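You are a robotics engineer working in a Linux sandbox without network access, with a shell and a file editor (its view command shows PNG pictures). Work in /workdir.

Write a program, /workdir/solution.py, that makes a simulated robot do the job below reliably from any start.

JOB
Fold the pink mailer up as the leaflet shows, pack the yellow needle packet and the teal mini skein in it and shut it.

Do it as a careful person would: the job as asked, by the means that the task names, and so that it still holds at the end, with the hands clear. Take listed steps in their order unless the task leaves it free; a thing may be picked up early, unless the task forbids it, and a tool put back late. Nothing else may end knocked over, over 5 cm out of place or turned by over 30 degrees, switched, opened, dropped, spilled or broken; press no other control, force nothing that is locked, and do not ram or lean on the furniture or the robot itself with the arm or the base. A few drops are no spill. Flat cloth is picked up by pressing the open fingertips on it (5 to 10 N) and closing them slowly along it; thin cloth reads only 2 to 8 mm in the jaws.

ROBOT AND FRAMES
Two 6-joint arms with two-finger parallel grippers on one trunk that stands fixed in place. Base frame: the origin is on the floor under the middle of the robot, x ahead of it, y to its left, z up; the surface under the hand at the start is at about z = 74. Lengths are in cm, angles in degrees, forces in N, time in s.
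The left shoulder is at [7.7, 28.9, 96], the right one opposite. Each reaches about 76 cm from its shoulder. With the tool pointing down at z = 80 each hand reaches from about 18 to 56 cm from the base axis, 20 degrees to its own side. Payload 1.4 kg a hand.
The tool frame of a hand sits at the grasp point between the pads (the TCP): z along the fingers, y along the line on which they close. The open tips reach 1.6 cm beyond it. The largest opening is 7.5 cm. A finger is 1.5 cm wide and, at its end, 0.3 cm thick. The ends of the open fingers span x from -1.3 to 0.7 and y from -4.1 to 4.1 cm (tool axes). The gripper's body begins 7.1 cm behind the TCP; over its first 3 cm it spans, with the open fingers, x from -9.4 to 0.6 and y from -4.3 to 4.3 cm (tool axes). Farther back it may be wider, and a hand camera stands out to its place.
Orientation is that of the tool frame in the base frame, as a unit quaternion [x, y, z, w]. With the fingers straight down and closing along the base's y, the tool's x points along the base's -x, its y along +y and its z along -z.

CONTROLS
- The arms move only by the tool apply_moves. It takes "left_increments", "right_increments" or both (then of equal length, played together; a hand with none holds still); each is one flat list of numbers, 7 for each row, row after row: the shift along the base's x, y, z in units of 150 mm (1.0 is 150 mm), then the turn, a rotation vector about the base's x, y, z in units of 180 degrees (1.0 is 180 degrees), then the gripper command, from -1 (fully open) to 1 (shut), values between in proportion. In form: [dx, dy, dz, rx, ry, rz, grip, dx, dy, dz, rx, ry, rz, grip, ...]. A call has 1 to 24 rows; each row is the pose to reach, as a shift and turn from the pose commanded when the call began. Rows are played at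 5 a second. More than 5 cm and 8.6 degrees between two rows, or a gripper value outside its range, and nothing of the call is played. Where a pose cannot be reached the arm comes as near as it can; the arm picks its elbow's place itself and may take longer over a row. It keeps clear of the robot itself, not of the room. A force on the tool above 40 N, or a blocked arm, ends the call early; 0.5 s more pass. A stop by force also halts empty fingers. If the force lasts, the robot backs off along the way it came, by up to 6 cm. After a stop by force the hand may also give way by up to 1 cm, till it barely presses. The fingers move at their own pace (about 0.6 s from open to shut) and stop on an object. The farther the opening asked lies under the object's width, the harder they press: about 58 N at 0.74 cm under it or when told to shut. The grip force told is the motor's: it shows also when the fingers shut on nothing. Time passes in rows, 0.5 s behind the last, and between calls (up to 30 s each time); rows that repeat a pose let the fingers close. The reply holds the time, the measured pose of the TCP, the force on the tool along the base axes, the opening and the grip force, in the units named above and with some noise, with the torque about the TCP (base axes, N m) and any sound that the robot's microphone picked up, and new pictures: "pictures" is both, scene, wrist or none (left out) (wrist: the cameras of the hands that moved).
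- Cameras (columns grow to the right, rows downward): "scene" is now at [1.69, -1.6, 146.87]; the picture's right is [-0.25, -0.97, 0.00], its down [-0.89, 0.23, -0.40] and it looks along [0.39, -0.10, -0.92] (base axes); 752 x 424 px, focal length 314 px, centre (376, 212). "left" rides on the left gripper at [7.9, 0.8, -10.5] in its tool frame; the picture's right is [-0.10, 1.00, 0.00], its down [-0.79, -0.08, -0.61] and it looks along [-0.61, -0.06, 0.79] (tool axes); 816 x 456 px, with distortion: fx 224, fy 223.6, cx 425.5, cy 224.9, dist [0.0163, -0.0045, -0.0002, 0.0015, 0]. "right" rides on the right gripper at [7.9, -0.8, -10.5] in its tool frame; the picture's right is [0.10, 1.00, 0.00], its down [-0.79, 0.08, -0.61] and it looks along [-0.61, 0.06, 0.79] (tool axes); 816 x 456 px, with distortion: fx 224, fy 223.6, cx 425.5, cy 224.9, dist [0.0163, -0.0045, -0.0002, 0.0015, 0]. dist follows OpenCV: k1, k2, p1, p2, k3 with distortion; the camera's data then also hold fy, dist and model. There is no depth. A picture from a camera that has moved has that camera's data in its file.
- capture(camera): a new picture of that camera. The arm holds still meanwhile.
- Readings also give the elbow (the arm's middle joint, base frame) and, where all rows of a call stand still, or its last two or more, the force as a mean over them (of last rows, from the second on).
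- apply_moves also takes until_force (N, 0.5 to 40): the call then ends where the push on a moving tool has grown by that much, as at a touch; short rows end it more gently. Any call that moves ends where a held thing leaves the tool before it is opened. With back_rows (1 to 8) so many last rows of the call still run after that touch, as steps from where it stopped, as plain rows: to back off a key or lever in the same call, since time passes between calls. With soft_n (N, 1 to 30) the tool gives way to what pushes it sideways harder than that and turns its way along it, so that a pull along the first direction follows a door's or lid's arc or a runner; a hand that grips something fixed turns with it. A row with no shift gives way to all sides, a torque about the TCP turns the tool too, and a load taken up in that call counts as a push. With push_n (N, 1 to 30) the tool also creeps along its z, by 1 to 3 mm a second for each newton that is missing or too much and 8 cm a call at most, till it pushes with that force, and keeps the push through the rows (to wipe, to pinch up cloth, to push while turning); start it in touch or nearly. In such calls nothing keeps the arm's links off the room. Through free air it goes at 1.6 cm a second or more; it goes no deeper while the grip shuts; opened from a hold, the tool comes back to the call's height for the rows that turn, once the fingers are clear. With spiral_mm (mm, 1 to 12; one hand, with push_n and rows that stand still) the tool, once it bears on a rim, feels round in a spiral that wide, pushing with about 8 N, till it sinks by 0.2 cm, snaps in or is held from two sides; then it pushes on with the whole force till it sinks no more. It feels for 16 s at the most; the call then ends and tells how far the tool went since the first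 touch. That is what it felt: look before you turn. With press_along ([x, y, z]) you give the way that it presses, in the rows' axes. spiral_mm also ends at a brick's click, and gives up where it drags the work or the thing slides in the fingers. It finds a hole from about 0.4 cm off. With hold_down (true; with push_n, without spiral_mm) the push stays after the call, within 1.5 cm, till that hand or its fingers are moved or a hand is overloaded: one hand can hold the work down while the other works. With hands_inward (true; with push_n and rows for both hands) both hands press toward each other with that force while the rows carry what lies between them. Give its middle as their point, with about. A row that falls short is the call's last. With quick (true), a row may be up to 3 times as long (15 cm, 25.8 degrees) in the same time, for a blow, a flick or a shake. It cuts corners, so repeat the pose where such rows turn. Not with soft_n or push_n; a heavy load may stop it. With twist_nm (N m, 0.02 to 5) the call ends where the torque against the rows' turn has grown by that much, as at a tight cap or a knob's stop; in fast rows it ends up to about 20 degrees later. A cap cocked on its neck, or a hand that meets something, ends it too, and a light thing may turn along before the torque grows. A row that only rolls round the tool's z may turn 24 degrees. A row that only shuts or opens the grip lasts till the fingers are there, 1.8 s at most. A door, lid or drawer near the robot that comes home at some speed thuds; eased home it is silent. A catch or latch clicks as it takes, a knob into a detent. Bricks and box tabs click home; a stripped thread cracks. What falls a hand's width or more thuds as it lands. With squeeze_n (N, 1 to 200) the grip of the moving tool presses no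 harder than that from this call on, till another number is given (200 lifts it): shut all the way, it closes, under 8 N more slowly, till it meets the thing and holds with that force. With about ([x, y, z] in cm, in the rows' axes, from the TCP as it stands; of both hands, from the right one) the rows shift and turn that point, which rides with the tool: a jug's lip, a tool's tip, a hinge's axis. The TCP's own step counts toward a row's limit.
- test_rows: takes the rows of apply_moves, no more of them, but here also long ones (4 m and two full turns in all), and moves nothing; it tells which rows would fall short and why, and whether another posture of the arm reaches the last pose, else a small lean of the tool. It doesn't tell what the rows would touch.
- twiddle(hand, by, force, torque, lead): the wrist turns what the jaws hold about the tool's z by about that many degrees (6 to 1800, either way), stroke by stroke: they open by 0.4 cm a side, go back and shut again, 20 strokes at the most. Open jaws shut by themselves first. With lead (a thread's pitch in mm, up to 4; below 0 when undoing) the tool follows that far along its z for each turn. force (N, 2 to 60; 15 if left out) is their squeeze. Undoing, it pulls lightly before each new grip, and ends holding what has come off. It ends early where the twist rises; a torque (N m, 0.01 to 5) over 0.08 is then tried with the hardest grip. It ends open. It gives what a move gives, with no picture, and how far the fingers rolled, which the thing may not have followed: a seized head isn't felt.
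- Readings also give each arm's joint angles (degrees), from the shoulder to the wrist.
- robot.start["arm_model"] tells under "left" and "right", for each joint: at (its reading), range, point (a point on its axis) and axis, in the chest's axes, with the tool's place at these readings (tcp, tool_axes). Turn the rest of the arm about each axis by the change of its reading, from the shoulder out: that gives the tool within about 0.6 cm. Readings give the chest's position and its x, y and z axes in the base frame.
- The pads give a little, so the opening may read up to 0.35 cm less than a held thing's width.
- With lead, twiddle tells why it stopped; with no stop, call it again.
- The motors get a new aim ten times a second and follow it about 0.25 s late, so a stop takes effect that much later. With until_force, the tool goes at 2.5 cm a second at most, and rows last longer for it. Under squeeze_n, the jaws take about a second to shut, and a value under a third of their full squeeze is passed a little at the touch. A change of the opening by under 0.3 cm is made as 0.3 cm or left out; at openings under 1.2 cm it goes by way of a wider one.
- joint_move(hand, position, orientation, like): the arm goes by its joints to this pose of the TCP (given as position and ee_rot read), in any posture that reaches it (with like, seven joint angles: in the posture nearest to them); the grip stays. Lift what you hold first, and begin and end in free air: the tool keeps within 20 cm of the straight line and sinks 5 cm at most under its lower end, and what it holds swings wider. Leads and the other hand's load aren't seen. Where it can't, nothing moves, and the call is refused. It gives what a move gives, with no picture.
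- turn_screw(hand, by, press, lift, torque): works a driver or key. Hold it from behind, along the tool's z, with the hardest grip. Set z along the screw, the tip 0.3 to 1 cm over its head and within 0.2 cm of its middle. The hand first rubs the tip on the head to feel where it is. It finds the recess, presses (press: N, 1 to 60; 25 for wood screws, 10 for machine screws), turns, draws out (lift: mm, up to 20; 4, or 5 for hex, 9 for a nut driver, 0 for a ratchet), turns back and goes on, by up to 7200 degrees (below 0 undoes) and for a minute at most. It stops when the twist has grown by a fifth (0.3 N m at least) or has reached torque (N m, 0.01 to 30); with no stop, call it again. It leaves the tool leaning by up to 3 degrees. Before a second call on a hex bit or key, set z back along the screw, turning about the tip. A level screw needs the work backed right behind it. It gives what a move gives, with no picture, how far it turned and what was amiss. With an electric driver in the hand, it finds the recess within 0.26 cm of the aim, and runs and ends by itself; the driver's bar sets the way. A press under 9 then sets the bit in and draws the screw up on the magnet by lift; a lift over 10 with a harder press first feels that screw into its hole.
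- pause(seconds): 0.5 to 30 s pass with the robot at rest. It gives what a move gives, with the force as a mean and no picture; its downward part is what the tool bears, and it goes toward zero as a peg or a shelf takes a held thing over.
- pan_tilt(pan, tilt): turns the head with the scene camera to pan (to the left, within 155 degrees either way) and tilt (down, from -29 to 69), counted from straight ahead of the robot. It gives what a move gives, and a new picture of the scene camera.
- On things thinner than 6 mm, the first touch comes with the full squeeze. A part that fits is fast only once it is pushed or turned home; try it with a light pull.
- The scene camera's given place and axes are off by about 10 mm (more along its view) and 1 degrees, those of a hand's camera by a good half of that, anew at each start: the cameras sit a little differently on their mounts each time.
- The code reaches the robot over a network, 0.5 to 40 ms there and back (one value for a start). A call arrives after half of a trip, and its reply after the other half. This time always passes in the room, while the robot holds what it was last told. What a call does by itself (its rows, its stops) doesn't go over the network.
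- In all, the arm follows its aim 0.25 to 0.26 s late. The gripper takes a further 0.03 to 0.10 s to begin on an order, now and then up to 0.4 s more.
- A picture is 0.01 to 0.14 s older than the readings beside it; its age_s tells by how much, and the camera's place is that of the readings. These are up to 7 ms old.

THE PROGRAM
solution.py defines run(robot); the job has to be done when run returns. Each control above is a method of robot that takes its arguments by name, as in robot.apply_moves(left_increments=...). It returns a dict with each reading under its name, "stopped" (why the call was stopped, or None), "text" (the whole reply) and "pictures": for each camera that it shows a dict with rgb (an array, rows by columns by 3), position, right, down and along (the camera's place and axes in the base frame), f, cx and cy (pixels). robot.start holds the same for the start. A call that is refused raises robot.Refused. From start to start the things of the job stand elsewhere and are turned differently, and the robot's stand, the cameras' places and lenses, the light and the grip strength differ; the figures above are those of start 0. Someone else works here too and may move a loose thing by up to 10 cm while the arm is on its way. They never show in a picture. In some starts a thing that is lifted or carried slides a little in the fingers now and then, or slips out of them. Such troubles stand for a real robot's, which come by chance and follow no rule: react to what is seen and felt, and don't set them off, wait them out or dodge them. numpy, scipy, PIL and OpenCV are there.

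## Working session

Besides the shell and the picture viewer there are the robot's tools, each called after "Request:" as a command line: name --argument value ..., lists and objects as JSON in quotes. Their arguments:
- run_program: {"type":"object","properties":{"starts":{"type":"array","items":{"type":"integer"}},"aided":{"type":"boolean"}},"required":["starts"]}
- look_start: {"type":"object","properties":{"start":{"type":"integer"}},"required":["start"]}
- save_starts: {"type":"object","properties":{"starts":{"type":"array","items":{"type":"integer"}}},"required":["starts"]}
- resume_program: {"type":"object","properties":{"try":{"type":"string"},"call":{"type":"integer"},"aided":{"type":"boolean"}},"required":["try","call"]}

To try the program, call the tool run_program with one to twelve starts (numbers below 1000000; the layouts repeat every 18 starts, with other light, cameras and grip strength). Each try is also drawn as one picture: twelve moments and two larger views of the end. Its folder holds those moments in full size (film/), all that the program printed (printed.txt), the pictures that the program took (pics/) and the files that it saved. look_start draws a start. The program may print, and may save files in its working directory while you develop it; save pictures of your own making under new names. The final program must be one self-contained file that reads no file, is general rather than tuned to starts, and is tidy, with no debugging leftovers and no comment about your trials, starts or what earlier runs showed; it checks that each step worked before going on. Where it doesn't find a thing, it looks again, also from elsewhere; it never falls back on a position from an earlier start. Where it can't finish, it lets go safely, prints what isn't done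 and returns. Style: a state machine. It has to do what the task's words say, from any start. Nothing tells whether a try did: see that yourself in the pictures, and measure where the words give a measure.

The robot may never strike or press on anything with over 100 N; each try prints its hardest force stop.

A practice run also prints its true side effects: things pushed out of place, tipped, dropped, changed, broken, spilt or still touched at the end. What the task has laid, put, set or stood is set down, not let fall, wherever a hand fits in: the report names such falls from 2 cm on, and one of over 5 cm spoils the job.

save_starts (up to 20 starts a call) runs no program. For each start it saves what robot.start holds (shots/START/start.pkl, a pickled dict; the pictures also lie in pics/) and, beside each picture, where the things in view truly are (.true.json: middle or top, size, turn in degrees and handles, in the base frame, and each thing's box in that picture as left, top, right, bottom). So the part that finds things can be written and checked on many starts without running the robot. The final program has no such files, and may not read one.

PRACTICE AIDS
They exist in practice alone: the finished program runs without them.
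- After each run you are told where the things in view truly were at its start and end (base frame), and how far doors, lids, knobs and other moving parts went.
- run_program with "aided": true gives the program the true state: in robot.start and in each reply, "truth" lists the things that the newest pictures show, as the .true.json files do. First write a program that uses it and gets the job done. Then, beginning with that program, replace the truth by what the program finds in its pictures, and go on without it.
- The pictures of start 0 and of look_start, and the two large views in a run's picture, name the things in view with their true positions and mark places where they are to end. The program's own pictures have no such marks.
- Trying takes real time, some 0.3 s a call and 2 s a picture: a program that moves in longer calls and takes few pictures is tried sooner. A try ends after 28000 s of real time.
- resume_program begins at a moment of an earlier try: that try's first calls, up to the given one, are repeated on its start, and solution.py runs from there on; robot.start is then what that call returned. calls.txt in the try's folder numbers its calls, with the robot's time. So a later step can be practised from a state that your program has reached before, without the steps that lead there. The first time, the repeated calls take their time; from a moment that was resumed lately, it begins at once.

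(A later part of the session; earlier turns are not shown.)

```bash
cd /workdir && ls && wc -l lib1.py lib2.py lib3.py job.py dev3.py && cat mk.py
```

```text
V.pkl
__pycache__
c.sh
cap.py
crop.py
d.sh
dev.py
dev2.py
dev3.py
dry.py
dry2.py
exp
film.pkl
fit1.pkl
geo.py
hand.py
job.py
keep
lg.sh
lib1.py
lib2.py
lib3.py
mk.py
mont.py
old
opt.py
pics
pin.py
pp.py
pr.sh
runs
sh.sh
shots
show.py
sm.sh
solution.py
start0
t1.py
t10.py
t11.py
t12.py
t13.py
t14.py
t15.py
t16.py
t17.py
t18.py
t19.py
t2.py
t20.py
t21.py
t22.py
t23.py
t24.py
t3.py
t4.py
t5.py
t6.py
t7.py
t8.py
t9.py
t_item.py
tab.py
top.py
v
x.sh
   203 lib1.py
   465 lib2.py
   208 lib3.py
   965 job.py
   100 dev3.py
  1941 total
# mk.py [final] [key=value ...]: builds solution.py (dev build unless "final")
import sys,re,glob
a=sys.argv[1:]; files=['lib1.py','lib2.py','lib3.py','job.py']+([] if 'final' in a else ['dev3.py']); src=''
for f in files: src+=('\n' if src else '')+re.sub(r'^from (dev\w*|lib\w*|job) import \*\n','',open(f).read().lstrip('\n'),flags=re.M)
for f in a:
    if f.endswith('.py'): src+='\n'+open(f).read()
for kv in a:
    if '=' in kv:
        k,v=kv.split('=')
        if k=='load': r,n=v.split('/'); v=glob.glob(f'/workdir/runs/{r}*/ck{n}.pkl')[0]
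        src+=f'CFG[{k!r}]={(v if k!="fix" else v=="1")!r}\n'
open('solution.py','w').write(src); compile(src,'s','exec')
```

```bash
cd /workdir && cat job.py
```

```text
from lib3 import *

# ---------------------------------------------------------------- the job
# Points and attitudes are written for the right hand; Rig.on mirrors them for the left.

SQUARE = -90.
WALLS_X, TRAY_X = 44., 36.5
HINGE = np.array([0, 5.9, 6.455])
PALM = np.array([.4, 0, -7.])
MOST_TRIES = {'align': 9, 'park': 9, 'lift_edge': 7}


def cos_sin(degrees):
    return np.cos(np.radians(degrees)), np.sin(np.radians(degrees))


def item_pose(place, tilt, height, width):
    """The hand's pose at an item that lies at this place; tilt is its orientation relative to the item."""
    R = turn(2, place[2]) @ tilt
    height += max(0, width / 2 * abs(R[2, 1]) - .3)
    return Pose([place[0], place[1], TABLE + height] - R @ TIP, R, width)


def differ(first, second, distance, angle):
    """Whether two places of an item differ by more than this."""
    return np.hypot(*(first - second)[:2]) > distance or abs(wrap(2 * (first[2] - second[2]))) > 2 * angle


def side_wall_point(angles, distance):
    """u, v, z of a point on the inner side wall, this far from its crease, and the wall's direction there."""
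    point, direction = np.array([9.33, 0, CARD / 2]), 0
    for angle, length in zip(angles, (6.3, .7, distance)):
        direction += angle
        point = point + length * np.insert(cos_sin(direction), 1, 0)
    return point, direction


def plan_mask(polygons, margin):
    """What these polygons cover from above, with a margin in cm, on the grid PLAN_X, PLAN_Y."""
    mask = np.zeros(PLAN_X.shape, np.uint8)
    for polygon in polygons:
        cv2.fillPoly(mask, [np.round(2 * (polygon[:, 1::-1] - [PLAN_Y[0, 0], PLAN_X[0, 0]])).astype(np.int32)], 1)
    return cv2.dilate(mask, cv2.getStructuringElement(cv2.MORPH_ELLIPSE, (int(4 * margin) + 1,) * 2)) > 0


class Job(Rig):
    """State machine. Each state does one step; then the robot looks, and what it sees decides the next state."""

    def __init__(self, robot):
        super().__init__(robot)
        self.items, self.astray, self.locked, self.tries = {}, set(), set(), collections.Counter()
        self.outcomes, self.exits, self.clicks, self.flap_aim = [{}], {}, 0, 0.
        self.table, self.flat_x, self.near_edge = None, None, None
        self.calibrated, self.lost, self.tucked = False, False, False

    def call(self, control, **arguments):
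        reply = super().call(control, **arguments)
        self.clicks += reply['text'].count('click')
        return reply

    # ------------------------------------------------------------ state machine

    def run(self):
        state = self.next_state()
        while state and self.tries[state] < MOST_TRIES.get(state[0], 5):
            self.tries[state] += 1
            self.step(state)
            state = self.next_state()
        if state:
            undone = ['folding the mailer'] * (len(self.locked) < 2 or state[0].startswith('bend'))
            undone += [f'packing the {name}' for name in ITEMS if not self.is_packed(name)] + ['shutting the lid']
            print('Gave up at the step', *state, '- not done:', ', '.join(undone))
        else:
            print('Done: the mailer is folded, packed and shut.')

    def step(self, state):
        self.outcomes = [{}]
        if not self.attempt(getattr(self, state[0]), *state[1:]):
            self.back_off()
        self.withdraw()
        if self.calibrated:
            self.attempt(self.review)

    @staticmethod
    def attempt(action, *arguments, **named):
        """Does something that may go wrong; tells whether it ran through."""
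        try:
            action(*arguments, **named)
        except (Trouble, ValueError, cv2.error) as trouble:
            print(action.__name__, *arguments, 'was cut short:', trouble)
            return False
        return True

    def next_state(self):
        angle = self.belief.angle
        if self.table is None:
            return 'explore',
        if not self.calibrated:
            return 'calibrate',
        if self.lost:
            return 'find_mailer',
        if self.tucked:
            return None if angle('lid') > 83 else ('press_lid',)
        for name in ITEMS:
            if name not in self.items:
                return 'search', name
            if not self.is_packed(name) and self.is_in_tray(name, self.items[name]):
                return 'lay_again', name
            if not self.is_packed(name) and self.is_in_the_way(name):
                return 'park', name
        if angle('back') < 20:
            return ('lift_back',) if self.stands_at(self.flat_x, 1.3, 3) else ('align',)
        if all(angle(panel) < 45 for panel in PANELS if 'ear' in panel):
            if angle('back') < 62 or angle('front') < 30 and not self.stands_at(WALLS_X, 3, 8):
                return 'set_back',
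            if angle('front') < 62:
                return 'raise_front',
        if len(self.locked) < 2:
            if not self.stands_at(WALLS_X + 1, 4, 9):
                return 'shift', WALLS_X
            sides = [side for side in ('right', 'left') if side not in self.locked]
            for side in sides:
                if min(angle(side + ' back ear'), angle(side + ' front ear')) < 60 and angle(side + ' outer') < 35:
                    return 'fold_ears', side
            if not self.tries['square_up',]:
                return 'square_up',
            flat = sum(angle(f'{sides[0]} {panel}') for panel in ('outer', 'top', 'inner')) < 7
            return 'lift_edge' if flat else 'roll_side', sides[0]
        if angle('lid') > 8:
            return 'reopen',
        if angle('flap') < 52:
            return 'bend_flap',
        for side in ('right', 'left'):
            if angle(side + ' wing') < 87:
                return 'bend_wing', side
        if not self.stands_at(TRAY_X, 2, 6):
            return 'shift', TRAY_X
        for name in ITEMS:
            if not self.is_packed(name):
                return 'pack', name
        return 'shut',

    def stands_at(self, x, within, within_yaw):
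        pose = self.belief.x[Belief.POSE]
        return abs(pose[0] - x) < within and abs(pose[1]) < 1.5 * within and abs(wrap(pose[5] - SQUARE)) < within_yaw

    def foresee(self, *outcomes):
        """Notes how the step may leave the panels; it may also leave them as they are."""
        self.outcomes = [*outcomes, {panel: self.belief.angle(panel) for panel in outcomes[0]}]

    # ------------------------------------------------------------ looking

    def lookout(self, side):
        """A pose beside the mailer from which the hand's camera sees all of it."""
        x, y = self.belief.frame()[0][:2]
        R = turn(2, SQUARE) @ attitude(10, 20, 10)
        R = R if side == 'right' else R * np.outer([1, -1, 1], [1, -1, 1])
        tip = [np.clip(x, 34, 47) - 5, np.clip(y, -10, 10) + 19 * SIGN[side], TABLE + 14]
        return Pose(tip - R @ TIP, R, 7.5)

    def move_aside(self, attempt=1):
        """Takes both arms out of the scene camera's way, to another place at each attempt."""
        x, y = ((36, 24), (28, 40), (20, 48))[attempt % 3]
        self.move(squeeze=200, **{side: Pose([x, y * s, 102], DOWN, 7.5) for side, s in SIGN.items()})

    def back_off(self):
        """Eases off, loosens the grip and draws back each hand that has no way out of its own."""
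        for side, arm in self.arms.items():
            if side not in self.exits:
                now = self.pose(side).moved(width=min(7.5, self.reading[side + '_grip_width'] + 1.5))
                self.attempt(self.move, step=1.5, squeeze=200, **{side: [now, now.moved([0, 0, 3] - 5 * now.R[:, 2])]})

    def withdraw(self):
        """Takes the working hand away from the mailer, then the one that holds it."""
        for side in sorted(SIGN, key=lambda side: side in self.exits):
            for path in self.exits.pop(side, []) + [self.lookout(side)]:
                self.attempt(self.move, step=1.5 if isinstance(path, list) else 3, squeeze=200, **{side: path})
        for side in SIGN:
            self.attempt(self.get_in_step, side)

    def review(self):
        """Finds out where the mailer and the items are and how the panels stand."""
        belief = self.belief
        views = [self.view(camera) for camera in ('scene', 'left', 'right')]
        belief.unsettle(1.5)
        belief.choose(views, self.outcomes)
        if belief.misfit(views[0]) > .12:
            belief.locate(views[0])
            belief.choose(views, self.outcomes)
        self.lost = belief.misfit(views[0]) > .25
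        if self.tries['shut',]:
            self.tucked = belief.flap_is_tucked(views)
        else:
            for name in ITEMS:
                self.look_for(name, views)

    def look_for(self, name, views):
        """Notes where the item is, if that fits the views better than what was known. It may lean in the tray."""
        sights = [self.belief.sight(view) for view in views]
        to_beat = max(item_support(name, self.items[name], sights) + 6, 0) if name in self.items else 0
        for pitch in (0, 50) if name in self.astray else (0,):
            place = find_item(name, sights, pitch)
            if place is not None and (not pitch or place[3] > 15 and self.is_in_tray(name, place)):
                support = item_support(name, place, sights)
                if support > to_beat:
                    self.items[name], to_beat = place, support + 3

    def glance(self, camera):
        """Looks again just before a touch."""
        belief, view = self.belief, self.view(camera)
        start, before = None, belief.frame()[0]
        belief.loosen(.2, .5)
        if belief.misfit(view) > .06:
            self.wait(1.5)
            view = self.view(camera)
        if belief.misfit(view) > .06:
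            belief.loosen(1, 2)
            start = belief.aim_cameras([view])
        x, cov, _ = belief.fit([view], (8, 5, 3, 3), start)
        if belief.misfit(view, x) > .12 or np.linalg.norm(belief.frame(x)[0] - before) > 2:
            raise Trouble('the mailer is no longer where it was')
        belief.x, belief.cov = x, cov

    def find_mailer(self):
        """Looks all over the table for a mailer that is not where it was thought to be."""
        self.move_aside(self.tries['find_mailer',])
        self.belief.locate(self.view('scene'))

    def explore(self):
        """Finds the blank, and how much of the table is free."""
        self.move_aside()
        pan, tilt = ((0, 60), (0, 50), (20, 60), (-20, 60), (0, 68))[self.tries['explore',] - 1]
        self.call('pan_tilt', pan=pan, tilt=tilt)
        view = self.view('scene')
        self.belief = Belief()
        self.belief.locate(view)
        self.belief.fit_silhouette([view], {})
        self.belief.update([view], (12, 8, 5, 3, 3))
        if self.belief.misfit(view) > .12:
            raise Trouble('the blank is not in view')
        seen = view.plan(np.any(list(view.colours.values()), 0), *self.belief.camera(view)) > .5
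        seen = cv2.morphologyEx(seen.astype('u1'), cv2.MORPH_CLOSE, np.ones((5, 5), 'u1'))
        seen = cv2.morphologyEx(seen, cv2.MORPH_OPEN, np.ones((9, 9), 'u1'))
        outline = max(cv2.findContours(seen, cv2.RETR_EXTERNAL, cv2.CHAIN_APPROX_SIMPLE)[0], key=cv2.contourArea)
        self.table = cv2.fillPoly(np.zeros_like(seen), [cv2.convexHull(outline)], 1) > 0
        ahead, strip = PLAN_X[:, 0], abs(PLAN_Y[0]) < 13
        self.near_edge = ahead[self.table[:, strip].all(1).argmax()]
        far = np.append(ahead[(ahead > 56) & (seen[:, strip].mean(1) < .85)], 90)[0]
        self.flat_x = float(np.clip(max(min(far - 32, 32.5), self.near_edge + 5), 30.5, 34))

    def calibrate(self):
        """Looks at the flat blank from many sides to learn how far hands and cameras are from their readings."""
        x, y = self.belief.frame()[0][:2]
        middle = np.array([np.clip(x, 37, 42), np.clip(y, -6, 6), TABLE])
        for side, s in SIGN.items():
            views = []
            for u, v, z, yaw, inward, ahead in ((10, -3, 13, 20, 0, 0), (9, 1, 8, 80, 15, 0), (6, 3, 7, 40, 35, 10),
                                                (6, 0, 8, -10, 30, 0), (9, 0, 7, 0, -10, 20), (12, 3, 18, 90, 40, -5)):
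                R = turn(2, SQUARE) @ attitude(yaw, inward, ahead) * np.outer([1, -s, 1], [1, -s, 1])
                self.move(**{side: Pose(middle + [v, s * u, z] - R @ TIP, R, 7.5)})
                views.append(self.view(side))
            self.move(**{side: self.lookout(side)})
            if not self.belief.calibrate(views):
                self.belief, self.table = Belief(), None
                raise Trouble(f'the views of the {side} hand do not fit together')
        self.calibrated = True

    # ------------------------------------------------------------ the items

    def in_mailer_frame(self, name, place):
        """The item's middle, and the direction of its length toward the front."""
        (origin, frame), (middle, R) = self.belief.frame(), item_frame(name, place)
        length = R[:, 0] @ frame
        return (middle - origin) @ frame, length * (-1 if length[1] > 0 else 1)

    def is_in_tray(self, name, place):
        return len(self.locked) == 2 and np.all(abs(self.in_mailer_frame(name, place)[0][:2]) < (9, 6))

    def is_packed(self, name):
        """Whether the item was laid in the tray, or lies flat in it where the hand cannot take it again."""
        if self.tries['shut',] or name not in self.items:
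            return self.tries['shut',] > 0
        across, _, up = self.in_mailer_frame(name, self.items[name])[1]
        settled = abs(up) < .25 and (abs(across) > .65 or self.tries['lay_again', name] >= 2)
        return self.is_in_tray(name, self.items[name]) and (name not in self.astray or settled)

    def work_area(self):
        """Where the mailer and the hands will pass, on the grid PLAN_X, PLAN_Y."""
        if len(self.locked) == 2:
            return (abs(PLAN_Y) < 15) & (abs(PLAN_X - TRAY_X) < 12)
        area = (abs(PLAN_Y) < 28) | (abs(PLAN_Y) < 35) & (PLAN_X > 42)
        if self.belief.angle('back') < 20:
            now, trial = self.belief.x[Belief.POSE], self.belief.x.copy()
            for part in np.linspace(0, 1, 13):
                trial[Belief.POSE] = now + part * ([self.flat_x, 0, *now[2:5], SQUARE] - now)
                area |= plan_mask(self.belief.polygons(trial), 1.5)
        return area

    def is_in_the_way(self, name):
        if self.choose_grasp(name) is None:
            return True
        return np.any(self.work_area() & plan_mask(item_faces(name, self.items[name]), 0))

    def reaches(self, side, pose):
        """Whether the arm gets to this pose with room to spare and clear of the robot's stand."""
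        q = self.joints_for(side, pose)
        return joint_margin(q) > 4 and q[2] > 28 and clears_stand(side, q, 1.6 * (pose.p[0] < 29))

    def meets_mailer(self, pose):
        """Whether a hand in this pose is too near to a raised panel."""
        origin, frame = self.belief.frame()
        rim = rim_points(np.zeros(3), self.belief.x[Belief.ANGLES])[1]
< truncated lines 313-701 >
... 0, 6))})

    def square_up(self):
        """Pulls back and front wall upright by two ears, so that the side walls will roll over the ears."""
        self.foresee({'back': 84, 'front': 84})
        grips = {side: (end, np.clip(self.belief.angle(wall), 71, 84), self.belief.angle(f'{side} {wall} ear'))
                 for side, end, wall in (('left', 1, 'back'), ('right', -1, 'front'))}

        def at(side, width, upright, out=0, force=0):
            end, wall, ear = grips[side]
            tilt, ear = turn(0, 0 if upright else end * (wall - 90)), 90 if upright else ear
            R, (c, s) = tilt @ turn(2, end * (90 - ear)) @ attitude(0, 0, 42 if end > 0 else 20), cos_sin(ear)
            point = [0, end * 5.9, .15] + tilt @ [9 + 3.4 * c, -end * 3.4 * s, 3.2] - out * R[:, 2]
            return self.on(side, point, R, width, (0, 0, -force))

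        self.move(**{side: at(side, 3.5, False, 7) for side in SIGN})
        self.move(step=1.2, **{side: at(side, 3.5, False) for side in SIGN})
        self.move(squeeze=200, **{side: at(side, 0, False) for side in SIGN})
        self.move(step=.5, **{side: at(side, 0, True, force=5) for side in SIGN})
        self.wait(5)
        self.move(**{side: [at(side, 3, True), at(side, 3, True, 7)] for side in SIGN})

    def lift_edge(self, side):
        """Bends the edge of the side panels up, so that a fingertip gets under it."""
        self.foresee({side + ' inner': 13})
        self.pinch_up(side, (16.33, -2), (1, 0), 6.07, attitude(0, 0, 28), 1, 36, behind=.5)

    def roll_side(self, side):
        """Raises the side panels, rolls them over the ears and presses the tabs into their slots."""
        self.foresee(*(dict(zip((side + ' outer', side + ' top', side + ' inner'), angles))
                       for angles in ((90, 88, 92), (50, 38, 65), (25, 10, 20), (0, 0, 12))))
        if self.locked:
            self.hold_tray(OTHER[side], WALLS_X)
        else:
            self.hold_base(OTHER[side], 3, .5)
        if self.belief.angle(side + ' outer') < 35:
            self.scoop_side(side)
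        else:
            self.push_side_upright(side)
        self.move(step=.5, **{side: self.on_inner_wall(side, (90, 95, 30), 2.8, 18, 32, 5.6, 5, 1.5)})
        self.wait(6)
        self.move(step=.6, **{side: [self.on_inner_wall(side, (90, 95, 48), 3.3, 6, 36, 4.4, 3, 1, .6),
                                     self.on_inner_wall(side, (90, 92, 58), 3.8, 0, 38, 3.7, 2, 0, 1.2)]})
        self.press_tabs(side)

    def on_inner_wall(self, side, angles, distance, inward, ahead, width, force, pull=0., v=-.5):
        """The pose in which the inner fingertip pushes the inner side wall round, this far from its crease."""
        point, direction = side_wall_point(angles, distance)
        c, s = cos_sin(direction)
        return self.on(side, point + [.35 * s, v, -.35 * c], turn(1, inward) @ attitude(0, 0, ahead), width,
                       (pull * c - force * s, 0, pull * s + force * c), fingertip(1, width))

    def scoop_side(self, side):
        """Slides a fingertip under the side panels, swings them up and bends them over the ears."""
        def scoop(outer, bend, gap=0., force=0., depth=.9):
            point, direction = side_wall_point((outer, bend / 2, bend / 2), 6.07)
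            c, s = cos_sin(max(direction, 51))
            point += [gap - depth * c + .45 * s, -.5, -depth * s - .45 * c]
            point[2] = max(point[2], floor)
            return self.on(side, point, attitude(0, 52), 0, (-force * s, 0, force * c))

        floor, roll = .8, functools.partial(self.on_inner_wall, side)
        self.move(**{side: scoop(0, 12, 1.2).moved((0, 0, 4), 0)})
        self.glance(side)
        floor = self.feel_table(side, scoop(0, 12, 1.2))
        self.move(step=.5, **{side: [scoop(0, 8, 1), scoop(0, 10, 0, 1), scoop(5, 22, 0, 1.5), scoop(15, 26, 0, 1.5)]})
        self.move(step=.8, **{side: [
            scoop(25, 28, 0, 1.5, 1.1), roll((40, 14, 14), 4.6, 50, 10, 0, 1.5), roll((55, 8, 20), 3.8, 48, 20, 3.5, 2),
            roll((70, 8, 20), 2.9, 46, 25, 7.5, 2.5, -1), roll((88, 8, 20), 2, 45, 28, 7.5, 3, -1)]})
        self.move(step=.5, **{side: [
            roll((90, 25, 22), 2.1, 42, 30, 7.5, 5, 1), roll((90, 50, 22), 2.3, 36, 30, 7.5, 5.5, 1.5),
            roll((90, 75, 24), 2.5, 28, 30, 6.6, 5.5, 1.5)]})

    def push_side_upright(self, side):
        """Pushes a side wall that has sprung back upright with the outer finger, and closes the other on its top."""
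        def at(outer, force=0, out=0):
            (c, s), R = cos_sin(outer), turn(1, 45) @ attitude(0, 0, 28)
            point = np.array([9.33 + 4.9 * c + .3 * s, -.5, .15 + 4.9 * s - .3 * c]) - out * R[:, 2]
            return self.on(side, point, R, 7.5, (-force * s, 0, force * c), fingertip(-1, 7.5))

        start = self.belief.angle(side + ' outer') - 15
        self.move(**{side: at(start, out=6)})
        self.glance(side)
        self.move(step=1, **{side: [at(start)] + [at(outer, 2) for outer in np.linspace(start, 90, 5)[1:]]})
        self.move(step=.5, **{side: self.on_inner_wall(side, (90, 75, 24), 2.5, 28, 30, 3.8, 5.5, 1.5)})

    def press_tabs(self, side):
        """Swings the inner wall home with the jaws and presses on its top with the palm, till both tabs click."""
        def palm(width, height=0.):
            pose = self.on(side, (min(9.65 - width / 2, 9), -3.3, 7.3 + height), attitude(0, 0, 48), tip=PALM)
            return pose.moved(width=width, force=push)

        def bear(width, wanted, squeeze):
            for _ in range(3):
                missing = [0, 0, -wanted] + np.array(self.reading[side + '_force'])
                push[:] += np.clip(.8 * missing, [-3, -3, -12], [3, 3, 6])
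                self.move(step=.3, squeeze=squeeze, **{side: palm(width)})
                if self.reading[side + '_force'][2] > wanted - 3:
                    break

        push = np.zeros(3)
        self.move(step=1, squeeze=200, **{side: palm(3.7, .6)})
        self.move(step=.4, **{side: palm(0, .3)})
        self.wait(2)
        if self.reading[side + '_grip_width'] < .55:
            raise Trouble('the side wall is not between the jaws')
        self.move(step=.3, squeeze=7, **{side: palm(0)})
        bear(0, 27, 7)
        for width, squeeze in ((1.25, 200), (0, 200), (0, 7)) * 5 + ((1.5, 200),):
            self.wait(3)
            if self.tabs_are_home(side):
                break
            bear(width, 33, squeeze)
        if self.tabs_are_home(side):
            bear(1.25, 28, 200)
            self.wait(8)
        push[:] = 0
        self.move(step=1, squeeze=200, **{side: [palm(1.5), palm(2.6, 1)]})
        self.move(**{side: palm(2.6, 7)})
        self.tabs_are_home(side)

    def tabs_are_home(self, side):
        """Whether two more clicks were heard; if so, notes that this side is locked and square."""
        if side not in self.locked and self.clicks >= 2:
            self.locked.add(side)
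            self.outcomes, self.clicks = [{}], 0
            self.belief.expect('front', 89.5, .02)
            self.belief.expect('back', 88, 1)
            for panel in ('outer', 'top', 'inner', 'back ear', 'front ear'):
                self.belief.expect(f'{side} {panel}', 90, .02)
        return side in self.locked

    # ------------------------------------------------------------ the lid

    def lid_lean(self):
        return self.belief.angle('back') + self.belief.angle('lid') - 90

    def bend_flap(self):
        """Takes the tuck flap by its corner and creases it, leaning the lid back to make room for the hand."""
        self.foresee({'flap': 62, 'lid': -10}, {'flap': 25, 'lid': -5})

        def at(lid, flap, width=0., out=0):
            tilt = turn(0, lid + flap)
            R = tilt @ attitude(90, 55, 0)
            return self.on('right', HINGE + turn(0, lid) @ [0, 0, 11.43] + tilt @ [5, 0, 1.6] - out * R[:, 2], R, width)

        self.hold_tray('left', TRAY_X)
        lid, flap = self.lid_lean(), self.belief.angle('flap')
        self.move(right=[self.on('right', (19, 2, 20), attitude(60, 35, 0), 3.5), at(lid, flap, 3.5, 6)])
        self.glance('right')
        self.move(step=1.5, right=at(lid, flap, 3.5))
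        self.move(squeeze=200, right=at(lid, flap))
        self.move(step=1.5, right=[at(lid + part * (-35 - lid), flap + part * (115 - flap))
                                   for part in np.linspace(.1, 1, 10)])
        self.wait(3)
        self.move(step=1.5, right=[at(-15, 90), at(-5, 75), at(0, 62)])
        self.move(right=[at(0, 60, 3), at(0, 60, 3, 8), self.on('right', (19, 0, 20), attitude(60, 35, 0))])

    def bend_wing(self, side):
        """Pushes a wing round from behind, following the lid as it gives way, and pinches it nearly flat on the lid."""
        self.foresee({side + ' wing': 94, 'lid': -10}, {side + ' wing': 55, 'lid': -10})

        def at(angle, force=0, out=0):
            give = np.interp(angle, (0, 25, 65, 95), (0, .9, 1, .55)) * most if force else 0
            tilt, (c, s) = turn(0, np.interp(angle, (95, 140), (self.lid_lean() - 1 + give, -18))), cos_sin(angle)
            point, R = np.array([8.2 + 4 * c + .3 * s, .3 * c - 4 * s, 4.4]), tilt @ attitude(90, 72, 0)
            width = np.interp(angle, (30, 75, 110, 140, 157), (1.3, 7, 6.8, 4, 1.8))
            push = force * np.array([-s, -max(c, 0), 0]) * (angle < 130)
            return self.on(side, HINGE + tilt @ point - out * R[:, 2], R, width, push, fingertip(1, width))

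        most = np.interp(self.belief.angle(side + ' wing'), (3, 12, 45), (14, 6, 1))
        self.hold_tray(OTHER[side], TRAY_X)
        self.move(**{side: [self.on(side, (21, 6, 14), attitude(90, 55, 0), 3), at(-28, out=5)]})
        self.glance(side)
        self.move(step=1.5, **{side: at(-28)})
        self.move(step=.8, squeeze=200, **{side: [at(angle, 3) for angle in (*range(0, 151, 10), 157)]})
        self.wait(5 + 8 * self.tries['bend_wing', side])
        self.move(step=1.5, **{side: [at(angle) for angle in (140, 120, 100, 80)]})
        self.move(**{side: at(80, out=8)})

    def shut(self):
        """Pinches flap and lid with two fingertips, swings the flap in behind the front wall, presses the lid home."""
        self.foresee({'lid': 91, 'flap': 88}, {'lid': 45, 'flap': 72}, {'lid': 15, 'flap': 70})

        def fork(lid, flap, width=None, force=3, height=0.):
            pitch = np.interp(lid, (-10, 5, 20, 40, 69), (-5, -14, -4, 13, 42))
            normal, crease = turn(0, lid)[:, 1], HINGE + turn(0, lid) @ [0, 0, 11.43]
            point = crease + turn(0, lid + flap) @ [0, CARD / 2, 4.3]
            width = width or ((crease - point) @ normal + CARD / 2) / (turn(0, pitch)[:, 1] @ normal)
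            R = attitude(90, np.interp(lid, (0, 40), (52, 38)), pitch)
            point += [0, np.interp(lid, (15, 40), (self.flap_aim, 0)), height]
            return self.on('right', point, R, width, (0, 0, -force), TIP + [0, width / 2, 0])

        lid, flap = self.lid_lean(), self.belief.angle('flap')
        self.move(right=[self.on('right', (14, 2, 24), attitude(70, 45, 0), 7), fork(lid, flap, 7, 0, 2.5)])
        self.glance('right')
        legs = [[(lid, flap, 7, 0), (lid + 7, flap + 7, 7, 1), (lid + 10, 80, 7, 2), (lid + 9, 98, 7)]]
        legs += [[(angle, min(98 + angle / 2, 120)) for angle in np.linspace(start, end, 4)]
                 for start, end in ((lid + 11, 40), (47, 69), (69, 73))]
        for leg in legs:
            self.move(step=.6, right=[fork(*stage) for stage in leg])
            if not self.lid_follows(*leg[-1][:2]):
                break
            if self.belief.angle('lid') > 62:
                return self.push_lid_home([self.on_lid(74, 26, 4.6, 4), self.on_lid(78, 12, 5, 5),
                                           self.on_lid(80, 6, 7.5, 5)])
        origin, frame = self.belief.frame()
        _, v, height = (self.pose('right').p - origin) @ frame
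        self.move(step=1, right=[self.on('right', (0, max(v - 3, -1.3), z), attitude(90, 40, pitch), 7.5)
                                 for z, pitch in ((10, 25), (14, 5), (22, 0)) if z > height])
        raise Trouble('flap and lid do not follow the fingers')

    def lid_follows(self, lid, flap):
        """Whether lid and flap have come to these angles; if not, corrects the aim at the flap for the next attempt."""
        belief, views = self.belief, [self.view('left'), self.view('scene')]
        belief.choose(views, [{'lid': lid, 'flap': flap}, {'lid': lid / 2 + 10, 'flap': 68}])
        if belief.angle('lid') > 62:
            return belief.flap_is_tucked(views)
        if min(map(belief.misfit, views)) > .12:
            return False
        ran_ahead, missed = self.lid_lean() > lid + 10, belief.angle('flap') < 85
        self.flap_aim += -.45 if ran_ahead else .45 * missed
        return not (ran_ahead or missed)

    def reopen(self):
        """Takes the flap of a lid that hangs half shut between the jaws, and bends the lid back."""
        self.foresee({'lid': 0, 'flap': 55}, {'lid': 25, 'flap': 50})
        start, flap = self.lid_lean(), self.belief.angle('flap')

        def at(lid, width=None, out=0):
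            R = turn(0, min(lid + flap, 50)) @ attitude(90, 50, 0)
            point = HINGE + turn(0, lid) @ [0, 0, 11.43] + turn(0, lid + flap) @ [4, 0, 2.6] - out * R[:, 2]
            return self.on('right', point, R, width or 5.4 * cos_sin(max(lid + flap - 50, 0))[1])

        self.hold_side_wall('left')
        self.move(right=[self.on('right', (19, 0, 20), attitude(60, 35, 0), 7.5), at(start, 7.5, 7)])
        self.glance('right')
        self.move(step=1.5, right=at(start, 7.5))
        self.move(step=.8, squeeze=200, right=[at(lid) for lid in np.linspace(start, -50, 12)])
        self.wait(15)
        self.move(step=1.5, right=[at(lid) for lid in (-35, -20, -8)])
        self.move(right=[at(-8, 5), at(-8, 5, 8), self.on('right', (19, 0, 20), attitude(60, 35, 0))])

    def press_lid(self):
        """Presses down a lid whose flap is already behind the front wall."""
        self.foresee({'lid': 91, 'flap': 88})
        above = self.on_lid(self.lid_lean(), 5, 7.5, 0)
        self.move(right=[self.on('right', (14, 0, 18), attitude(70, 30, 0), 7.5), above.moved((0, 0, 3))])
        self.glance('right')
        self.push_lid_home([above])

    def on_lid(self, lid, ahead, width, force):
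        """The pose in which the rear fingertip presses on the lid at this angle."""
        return self.on('right', HINGE + turn(0, lid) @ [0, CARD / 2, 7], attitude(90, 38, ahead), width,
                       (0, 0, -force), TIP - [0, width / 2, 0])

    def push_lid_home(self, lead_in):
        self.move(step=.6, right=lead_in + [self.on_lid(88, 5, 7.5, 5)])
        self.bear_down('right', self.on_lid(90, 5, 7.5, 0), 8 + 3 * self.tries['press_lid',])
        self.wait(12)
        self.move(step=1, right=self.on_lid(90, 5, 7.5, 0).moved((0, 0, 5)))


def run(robot):
    Job(robot).run()
```

```bash
cd /workdir && sed -n 310,520p job.py
```

```text
        """Whether a hand in this pose is too near to a raised panel."""
        origin, frame = self.belief.frame()
        rim = rim_points(np.zeros(3), self.belief.x[Belief.ANGLES])[1]
        x, y, z = ((origin + rim[rim[:, 2] > 1] @ frame.T - pose.p) @ pose.R).T
        beside = (x > np.maximum(1.3 * z - 3.5, -10.5)) & (x < np.where(z < -9, 11.5, 1.5))
        return np.any(beside & (abs(y) < 6) & (z < 2.5))

    def choose_grasp(self, name, spot=None):
        """The hand, flip and tilt that suit best to carry the item to a spot, else to the tray; None if none does."""
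        place, options = self.items[name], []
        side = 'left' if place[1] > 0 else 'right'
        ways = ((15, 0, 32, -15, 45, -28), (0, 10, -10, 20, -20)) if spot else ((32,), (0,))
        for flip, lean, sway in itertools.product((0, 180), *ways):
            tilt, in_line = turn(0, sway) @ turn(1, -lean) @ DOWN, place + [0, 0, flip, 0]
            low, high = item_pose(in_line, tilt, .8, 6.5), item_pose(in_line, tilt, 7, 6.5)
            goal = item_pose((*(spot or (TRAY_X - 1, 18 * SIGN[side])), 0), tilt, .8, 6.5)
            path = [high] + [low.toward(goal, part) for part in np.linspace(0, 1, 9)]
            if all(self.reaches(side, pose) for pose in path) and not any(map(self.meets_mailer, (low, high))):
                options.append((abs(lean - 15) + 5 * abs(sway) + abs(wrap(in_line[2])) / 4, flip, tilt))
        return (side, *min(options, key=lambda option: option[0])[1:]) if options else None

    def take(self, name, grasp):
        """Grips the item where it lies and lifts it a little; tells where that was."""
        if grasp is None:
            raise Trouble(f'no hand gets at the {name}')
        side, flip, tilt = grasp
        place = self.items.pop(name)
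        self.move(**{side: item_pose(place + [0, 0, flip, 0], tilt, 7, 6.5)})
        found = find_item(name, [self.belief.sight(self.view(side))])
        if found is not None:
            self.items[name] = found.copy()
        if found is None or differ(found, place, 3, 20):
            raise Trouble(f'the {name} is no longer where it was')
        found[2] = place[2] + flip + wrap(2 * (found[2] - place[2])) / 2
        self.move(step=1.5, **{side: [item_pose(found, tilt, height, 6.5) for height in (4, .8)]})
        self.move(step=1, squeeze=18, **{side: item_pose(found, tilt, .8, 0)})
        del self.items[name]
        self.check_grip(side, name)
        self.move(step=1.5, carrying=True, **{side: item_pose(found, tilt, 2.3, 0)})
        return found

    def check_grip(self, side, name):
        if not 1.2 < self.reading[side + '_grip_width'] < 4.5:
            raise Trouble(f'the {name} is not in the jaws')

    def set_down(self, name, side, place, tilt):
        self.move(step=2, carrying=True, **{side: item_pose(place, tilt, 2.3, 0)})
        self.move(step=.7, carrying=True, **{side: item_pose(place, tilt, .8, 0)})
        self.move(step=1, squeeze=200, **{side: item_pose(place, tilt, .8, 6.5)})
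        self.move(**{side: item_pose(place, tilt, 8, 6.5)})
        self.items[name] = np.array(place, float)

    def search(self, name):
        """Looks for an item that is not in view, with the arms out of the way and then from the hands."""
        self.move_aside(self.tries['search', name])
        self.look_for(name, [self.view(camera) for camera in ('scene', 'left', 'right')])
        if name in self.items:
            self.tries['search', name] = 0

    def park(self, name):
        """Sets the item down beside the work, where it is easy to take again."""
        s = 1 if self.items[name][1] > 0 else -1
        taken = ~self.table | self.work_area()
        for other in set(self.items) - {name}:
            taken |= plan_mask(item_faces(other, self.items[other]), 5)
        crowded = cv2.blur(taken.astype('f4'), (13, 23))
        distance = np.hypot(2 * (PLAN_X - 37 - self.tries['park', name]), PLAN_Y - 38 * s)
        cost = distance + 300 * crowded + 100 * (PLAN_X < 36)
        spot = PLAN_X.flat[cost.argmin()], PLAN_Y.flat[cost.argmin()]
        grasp = self.choose_grasp(name, spot)
        if self.items[name][0] < (21.5 if grasp else 26):
            self.draw_out(name, 'left' if s > 0 else 'right')
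        elif grasp is None and len(self.locked) == 2:
            self.hold_tray('right' if s > 0 else 'left', TRAY_X, -7 * s)
        else:
            self.take(name, grasp)
            self.set_down(name, grasp[0], (*spot, 0, 0), grasp[2])

    def draw_out(self, name, side):
        """Hooks the fingertips over an item that lies too near the robot's stand, and drags it away from there."""
        x, y, yaw, _ = self.items.pop(name)
        behind = np.min(ITEMS[name][:2] / 2 / np.maximum(np.abs(cos_sin(yaw)), .01)) + 1.5
        R = turn(1, 46) @ turn(2, -85 * SIGN[side]) @ DOWN
        hook = Pose([max(x - behind, 17.2), y, TABLE + ITEMS[name][2] - .5] - R @ TIP, R, 0)
        way, pull = np.array([27 - x, 0, 0]), (2, 0, -3)
        self.move(**{side: [hook.moved((6, 0, 8), 0), hook.moved((0, 0, 2.5), 0)]})
        self.move(step=.7, **{side: [hook, hook.moved(force=pull), hook.moved(way, force=pull)]})
        self.move(step=1.5, **{side: [hook.moved(way + [-1, 0, 3]), hook.moved(way + [2, 0, 8])]})

    def pack(self, name):
        """Carries the item over the side wall and lays it on the tray's floor; if that fails, brings it back."""
        self.foresee_brushing()
        grasp = self.choose_grasp(name)
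        place = self.take(name, grasp)
        side, _, tilt = grasp
        u = self.free_lane(name, side)

        def at(u, v, z):
            return self.on(side, (u, v, z), attitude(0, 0, 32), 0)

        self.astray.add(name)
        try:
            self.glance('scene')
            self.move(step=2, carrying=True, **{side: [at(18, 1, 2.3), at(17, 0, 6.5), at(14.5, -3.5, 8.7),
                                                       at(u, -3.5, 8.7), at(u, -.6, 8.2), at(u, .4, 7)]})
            self.move(step=1, carrying=True, **{side: at(u, .4, 1.1)})
            if self.miss(side)[2] > .8:
                raise Trouble(f'the {name} does not get down to the floor')
        except Trouble:
            if self.reading[side + '_grip_width'] > 1.2:
                now = self.pose(side)
                now = now.moved((0, 0, max(0, TABLE + 10 - now.p[2])), 0)
                self.move(step=2, carrying=True, **{side: [now, item_pose(place, tilt, 8.5, 0)]})
                self.set_down(name, side, place, tilt)
            raise
        self.leave_in_tray(name, side, u)

    def foresee_brushing(self):
        self.foresee({panel: self.belief.angle(panel) - 6 for panel in ('left wing', 'right wing', 'flap')})

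    def free_lane(self, name, side):
        """How far to this hand's side of the tray's middle the item is to lie, beside the other one."""
        for other, place in self.items.items():
            if other != name and self.is_in_tray(other, place):
                return 2.5 * SIGN[side] * np.sign(self.in_mailer_frame(other, place)[0][0])
        return 2.5

    def leave_in_tray(self, name, side, u):
        opening = self.reading[side + '_grip_width'] + 1.4
        self.move(squeeze=200, **{side: self.arms[side].aim.moved(width=opening)})
        self.astray.discard(name)
        self.move(**{side: [self.on(side, point, attitude(0, 0, 32), opening)
                            for point in ((u, -1, 6), (u, -3.5, 10), (14, -3.5, 12))]})

    def lay_again(self, name):
        """Takes an item that has slipped into the tray, and lays it on the floor; one that leans swings down flat."""
        self.foresee_brushing()
        middle, length = self.in_mailer_frame(name, self.items[name])
        side = 'right' if middle[0] > 0 else 'left'
        middle, length = (vector * [-SIGN[side], 1, 1] for vector in (middle, length))
        lane, reach, opening = self.free_lane(name, side), 2.5 * length[2], ITEMS[name][1] + 2
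        u, v, z = np.clip(middle + reach * length, [0, -4.5, 1.1], [7.7 - opening / 2, 3, 7])
        yaw = np.clip(np.degrees(np.arctan2(length[0], -length[1])), -20, 20) * (reach < .5)

        def at(point, yaw=0., width=0., out=0):
            R = turn(2, yaw) @ attitude(0, np.interp(point[0], (2.5, 5), (0, -20)), 24 if reach > .5 else 32)
            return self.on(side, point - out * R[:, 2], R, width)

        self.move(**{side: [self.on(side, (way, -3.5, 10), attitude(0, 0, 32), opening) for way in (14, 2.5)]})
        self.move(step=1, **{side: [at((u, v, z), yaw, opening, 6 - z / 2), at((u, v, z), yaw, opening)]})
        if self.reading[side + '_force'][2] > 12:
            raise Trouble(f'the fingers do not get round the {name}')
        self.move(squeeze=18, **{side: at((u, v, z), yaw)})
        del self.items[name]
        self.check_grip(side, name)
        v, z = min(v + .4, 0), max(z + 1.2, 4.5)
        self.move(step=.7, **{side: [at((u, v, z), yaw), at((lane, v, z)), at((lane, .4 - reach, 1.2))]})
        self.check_grip(side, name)
        self.leave_in_tray(name, side, lane)

    # ------------------------------------------------------------ holding and moving the mailer

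    def align(self):
        """One stroke that drags the flat blank toward its working place, under two fingertips."""
        now = self.belief.x[Belief.POSE][[0, 1, 5]]
        way = np.array([self.flat_x, 0, SQUARE]) - now
        way *= min(1, 38 / max(abs(way[2]), 1))
        spots = np.array([(u, v, 0) for u in np.arange(-20, 21, 2.5) for v in np.arange(-10, 28, 2.5)])
        room = cv2.erode(PANEL_MASKS.any(0).astype('u1'), np.ones((31, 31), 'u1'))
        spots = spots[room[(10 * spots[:, 1] + 150).astype(int), (10 * spots[:, 0] + 250).astype(int)] > 0]
        tracks = np.array([spots @ turn(2, yaw).T + [x, y, TABLE + CARD] for x, y, yaw in
                           now + np.outer(np.linspace(0, 1, 7), way)])
        x, y = tracks[..., 0], tracks[..., 1]
        strain = np.maximum(max(29, self.near_edge + 2) - x, x - 45).max(0).clip(0)
        apart = (y[:, :, None] - y[:, None, :]).min(0)
        worth = -abs(apart - 26) - 4 * (strain[:, None] + strain) - .3 * abs(y[3][:, None] + y[3])
        chosen = dict(zip(SIGN, np.unravel_index(worth.argmax(), worth.shape)))

        def press(side, k, height=0., force=(0, 0, 0)):
            point = tracks[k, chosen[side]]
            R = turn(1, -np.interp(point[0], (36, 52), (0, 28))) @ turn(0, -10 * SIGN[side]) @ DOWN
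            return Pose(point + [0, 0, height] - R @ TIP, R, 0, force)

        def pull(side, k):
            return 6 * (.5 * unit(tracks[k, chosen[side]] - tracks[k - 1, chosen[side]]) - [0, 0, 1])

        self.move(**{side: [press(side, 0, 8), press(side, 0, 3)] for side in SIGN})
        self.glance('right')
        self.move(step=.7, **{side: [press(side, 0, .2), press(side, 0, 0, (0, 0, -6))] for side in SIGN})
        self.move(step=1, **{side: [press(side, k, 0, pull(side, k)) for k in range(1, 7)] for side in SIGN})
        self.move(step=1, **{side: press(side, 6, 0, pull(side, 6) - 3 * self.miss(side) * [1, 1, 0]) for side in SIGN})
        self.belief.place(*now + way, 1, 3)
        self.move(step=1, **{side: [press(side, 6, .3), press(side, 6, 5)] for side in SIGN})

    def bear_down(self, side, pose, force):
        """Presses on what lies at about this pose, and goes up or down until the force read is the one wanted."""
        height = 0.
        for _ in range(3):
            self.move(step=.17, **{side: pose.moved((0, 0, height), force=(0, 0, -force))})
            excess = self.reading[side + '_force'][2] - force
            if abs(excess) < 3:
                break
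            height += np.clip(excess / 30, -.3, .3)
        return self.arms[side].aim.p[2] - pose.p[2]

    def hold_base(self, side, u, v, R=attitude(90, 35, 8), enter=-1):
        """Pins the base to the table with the shut fingers; they come down where the wrist misses the flap."""
        def at(u, v, z):
            return self.on(side, (u, v, z), R, 0)

        self.move(**{side: [at(u + 5, enter, 11), at(u, enter, 3.5), at(u, v, 2)]})
```

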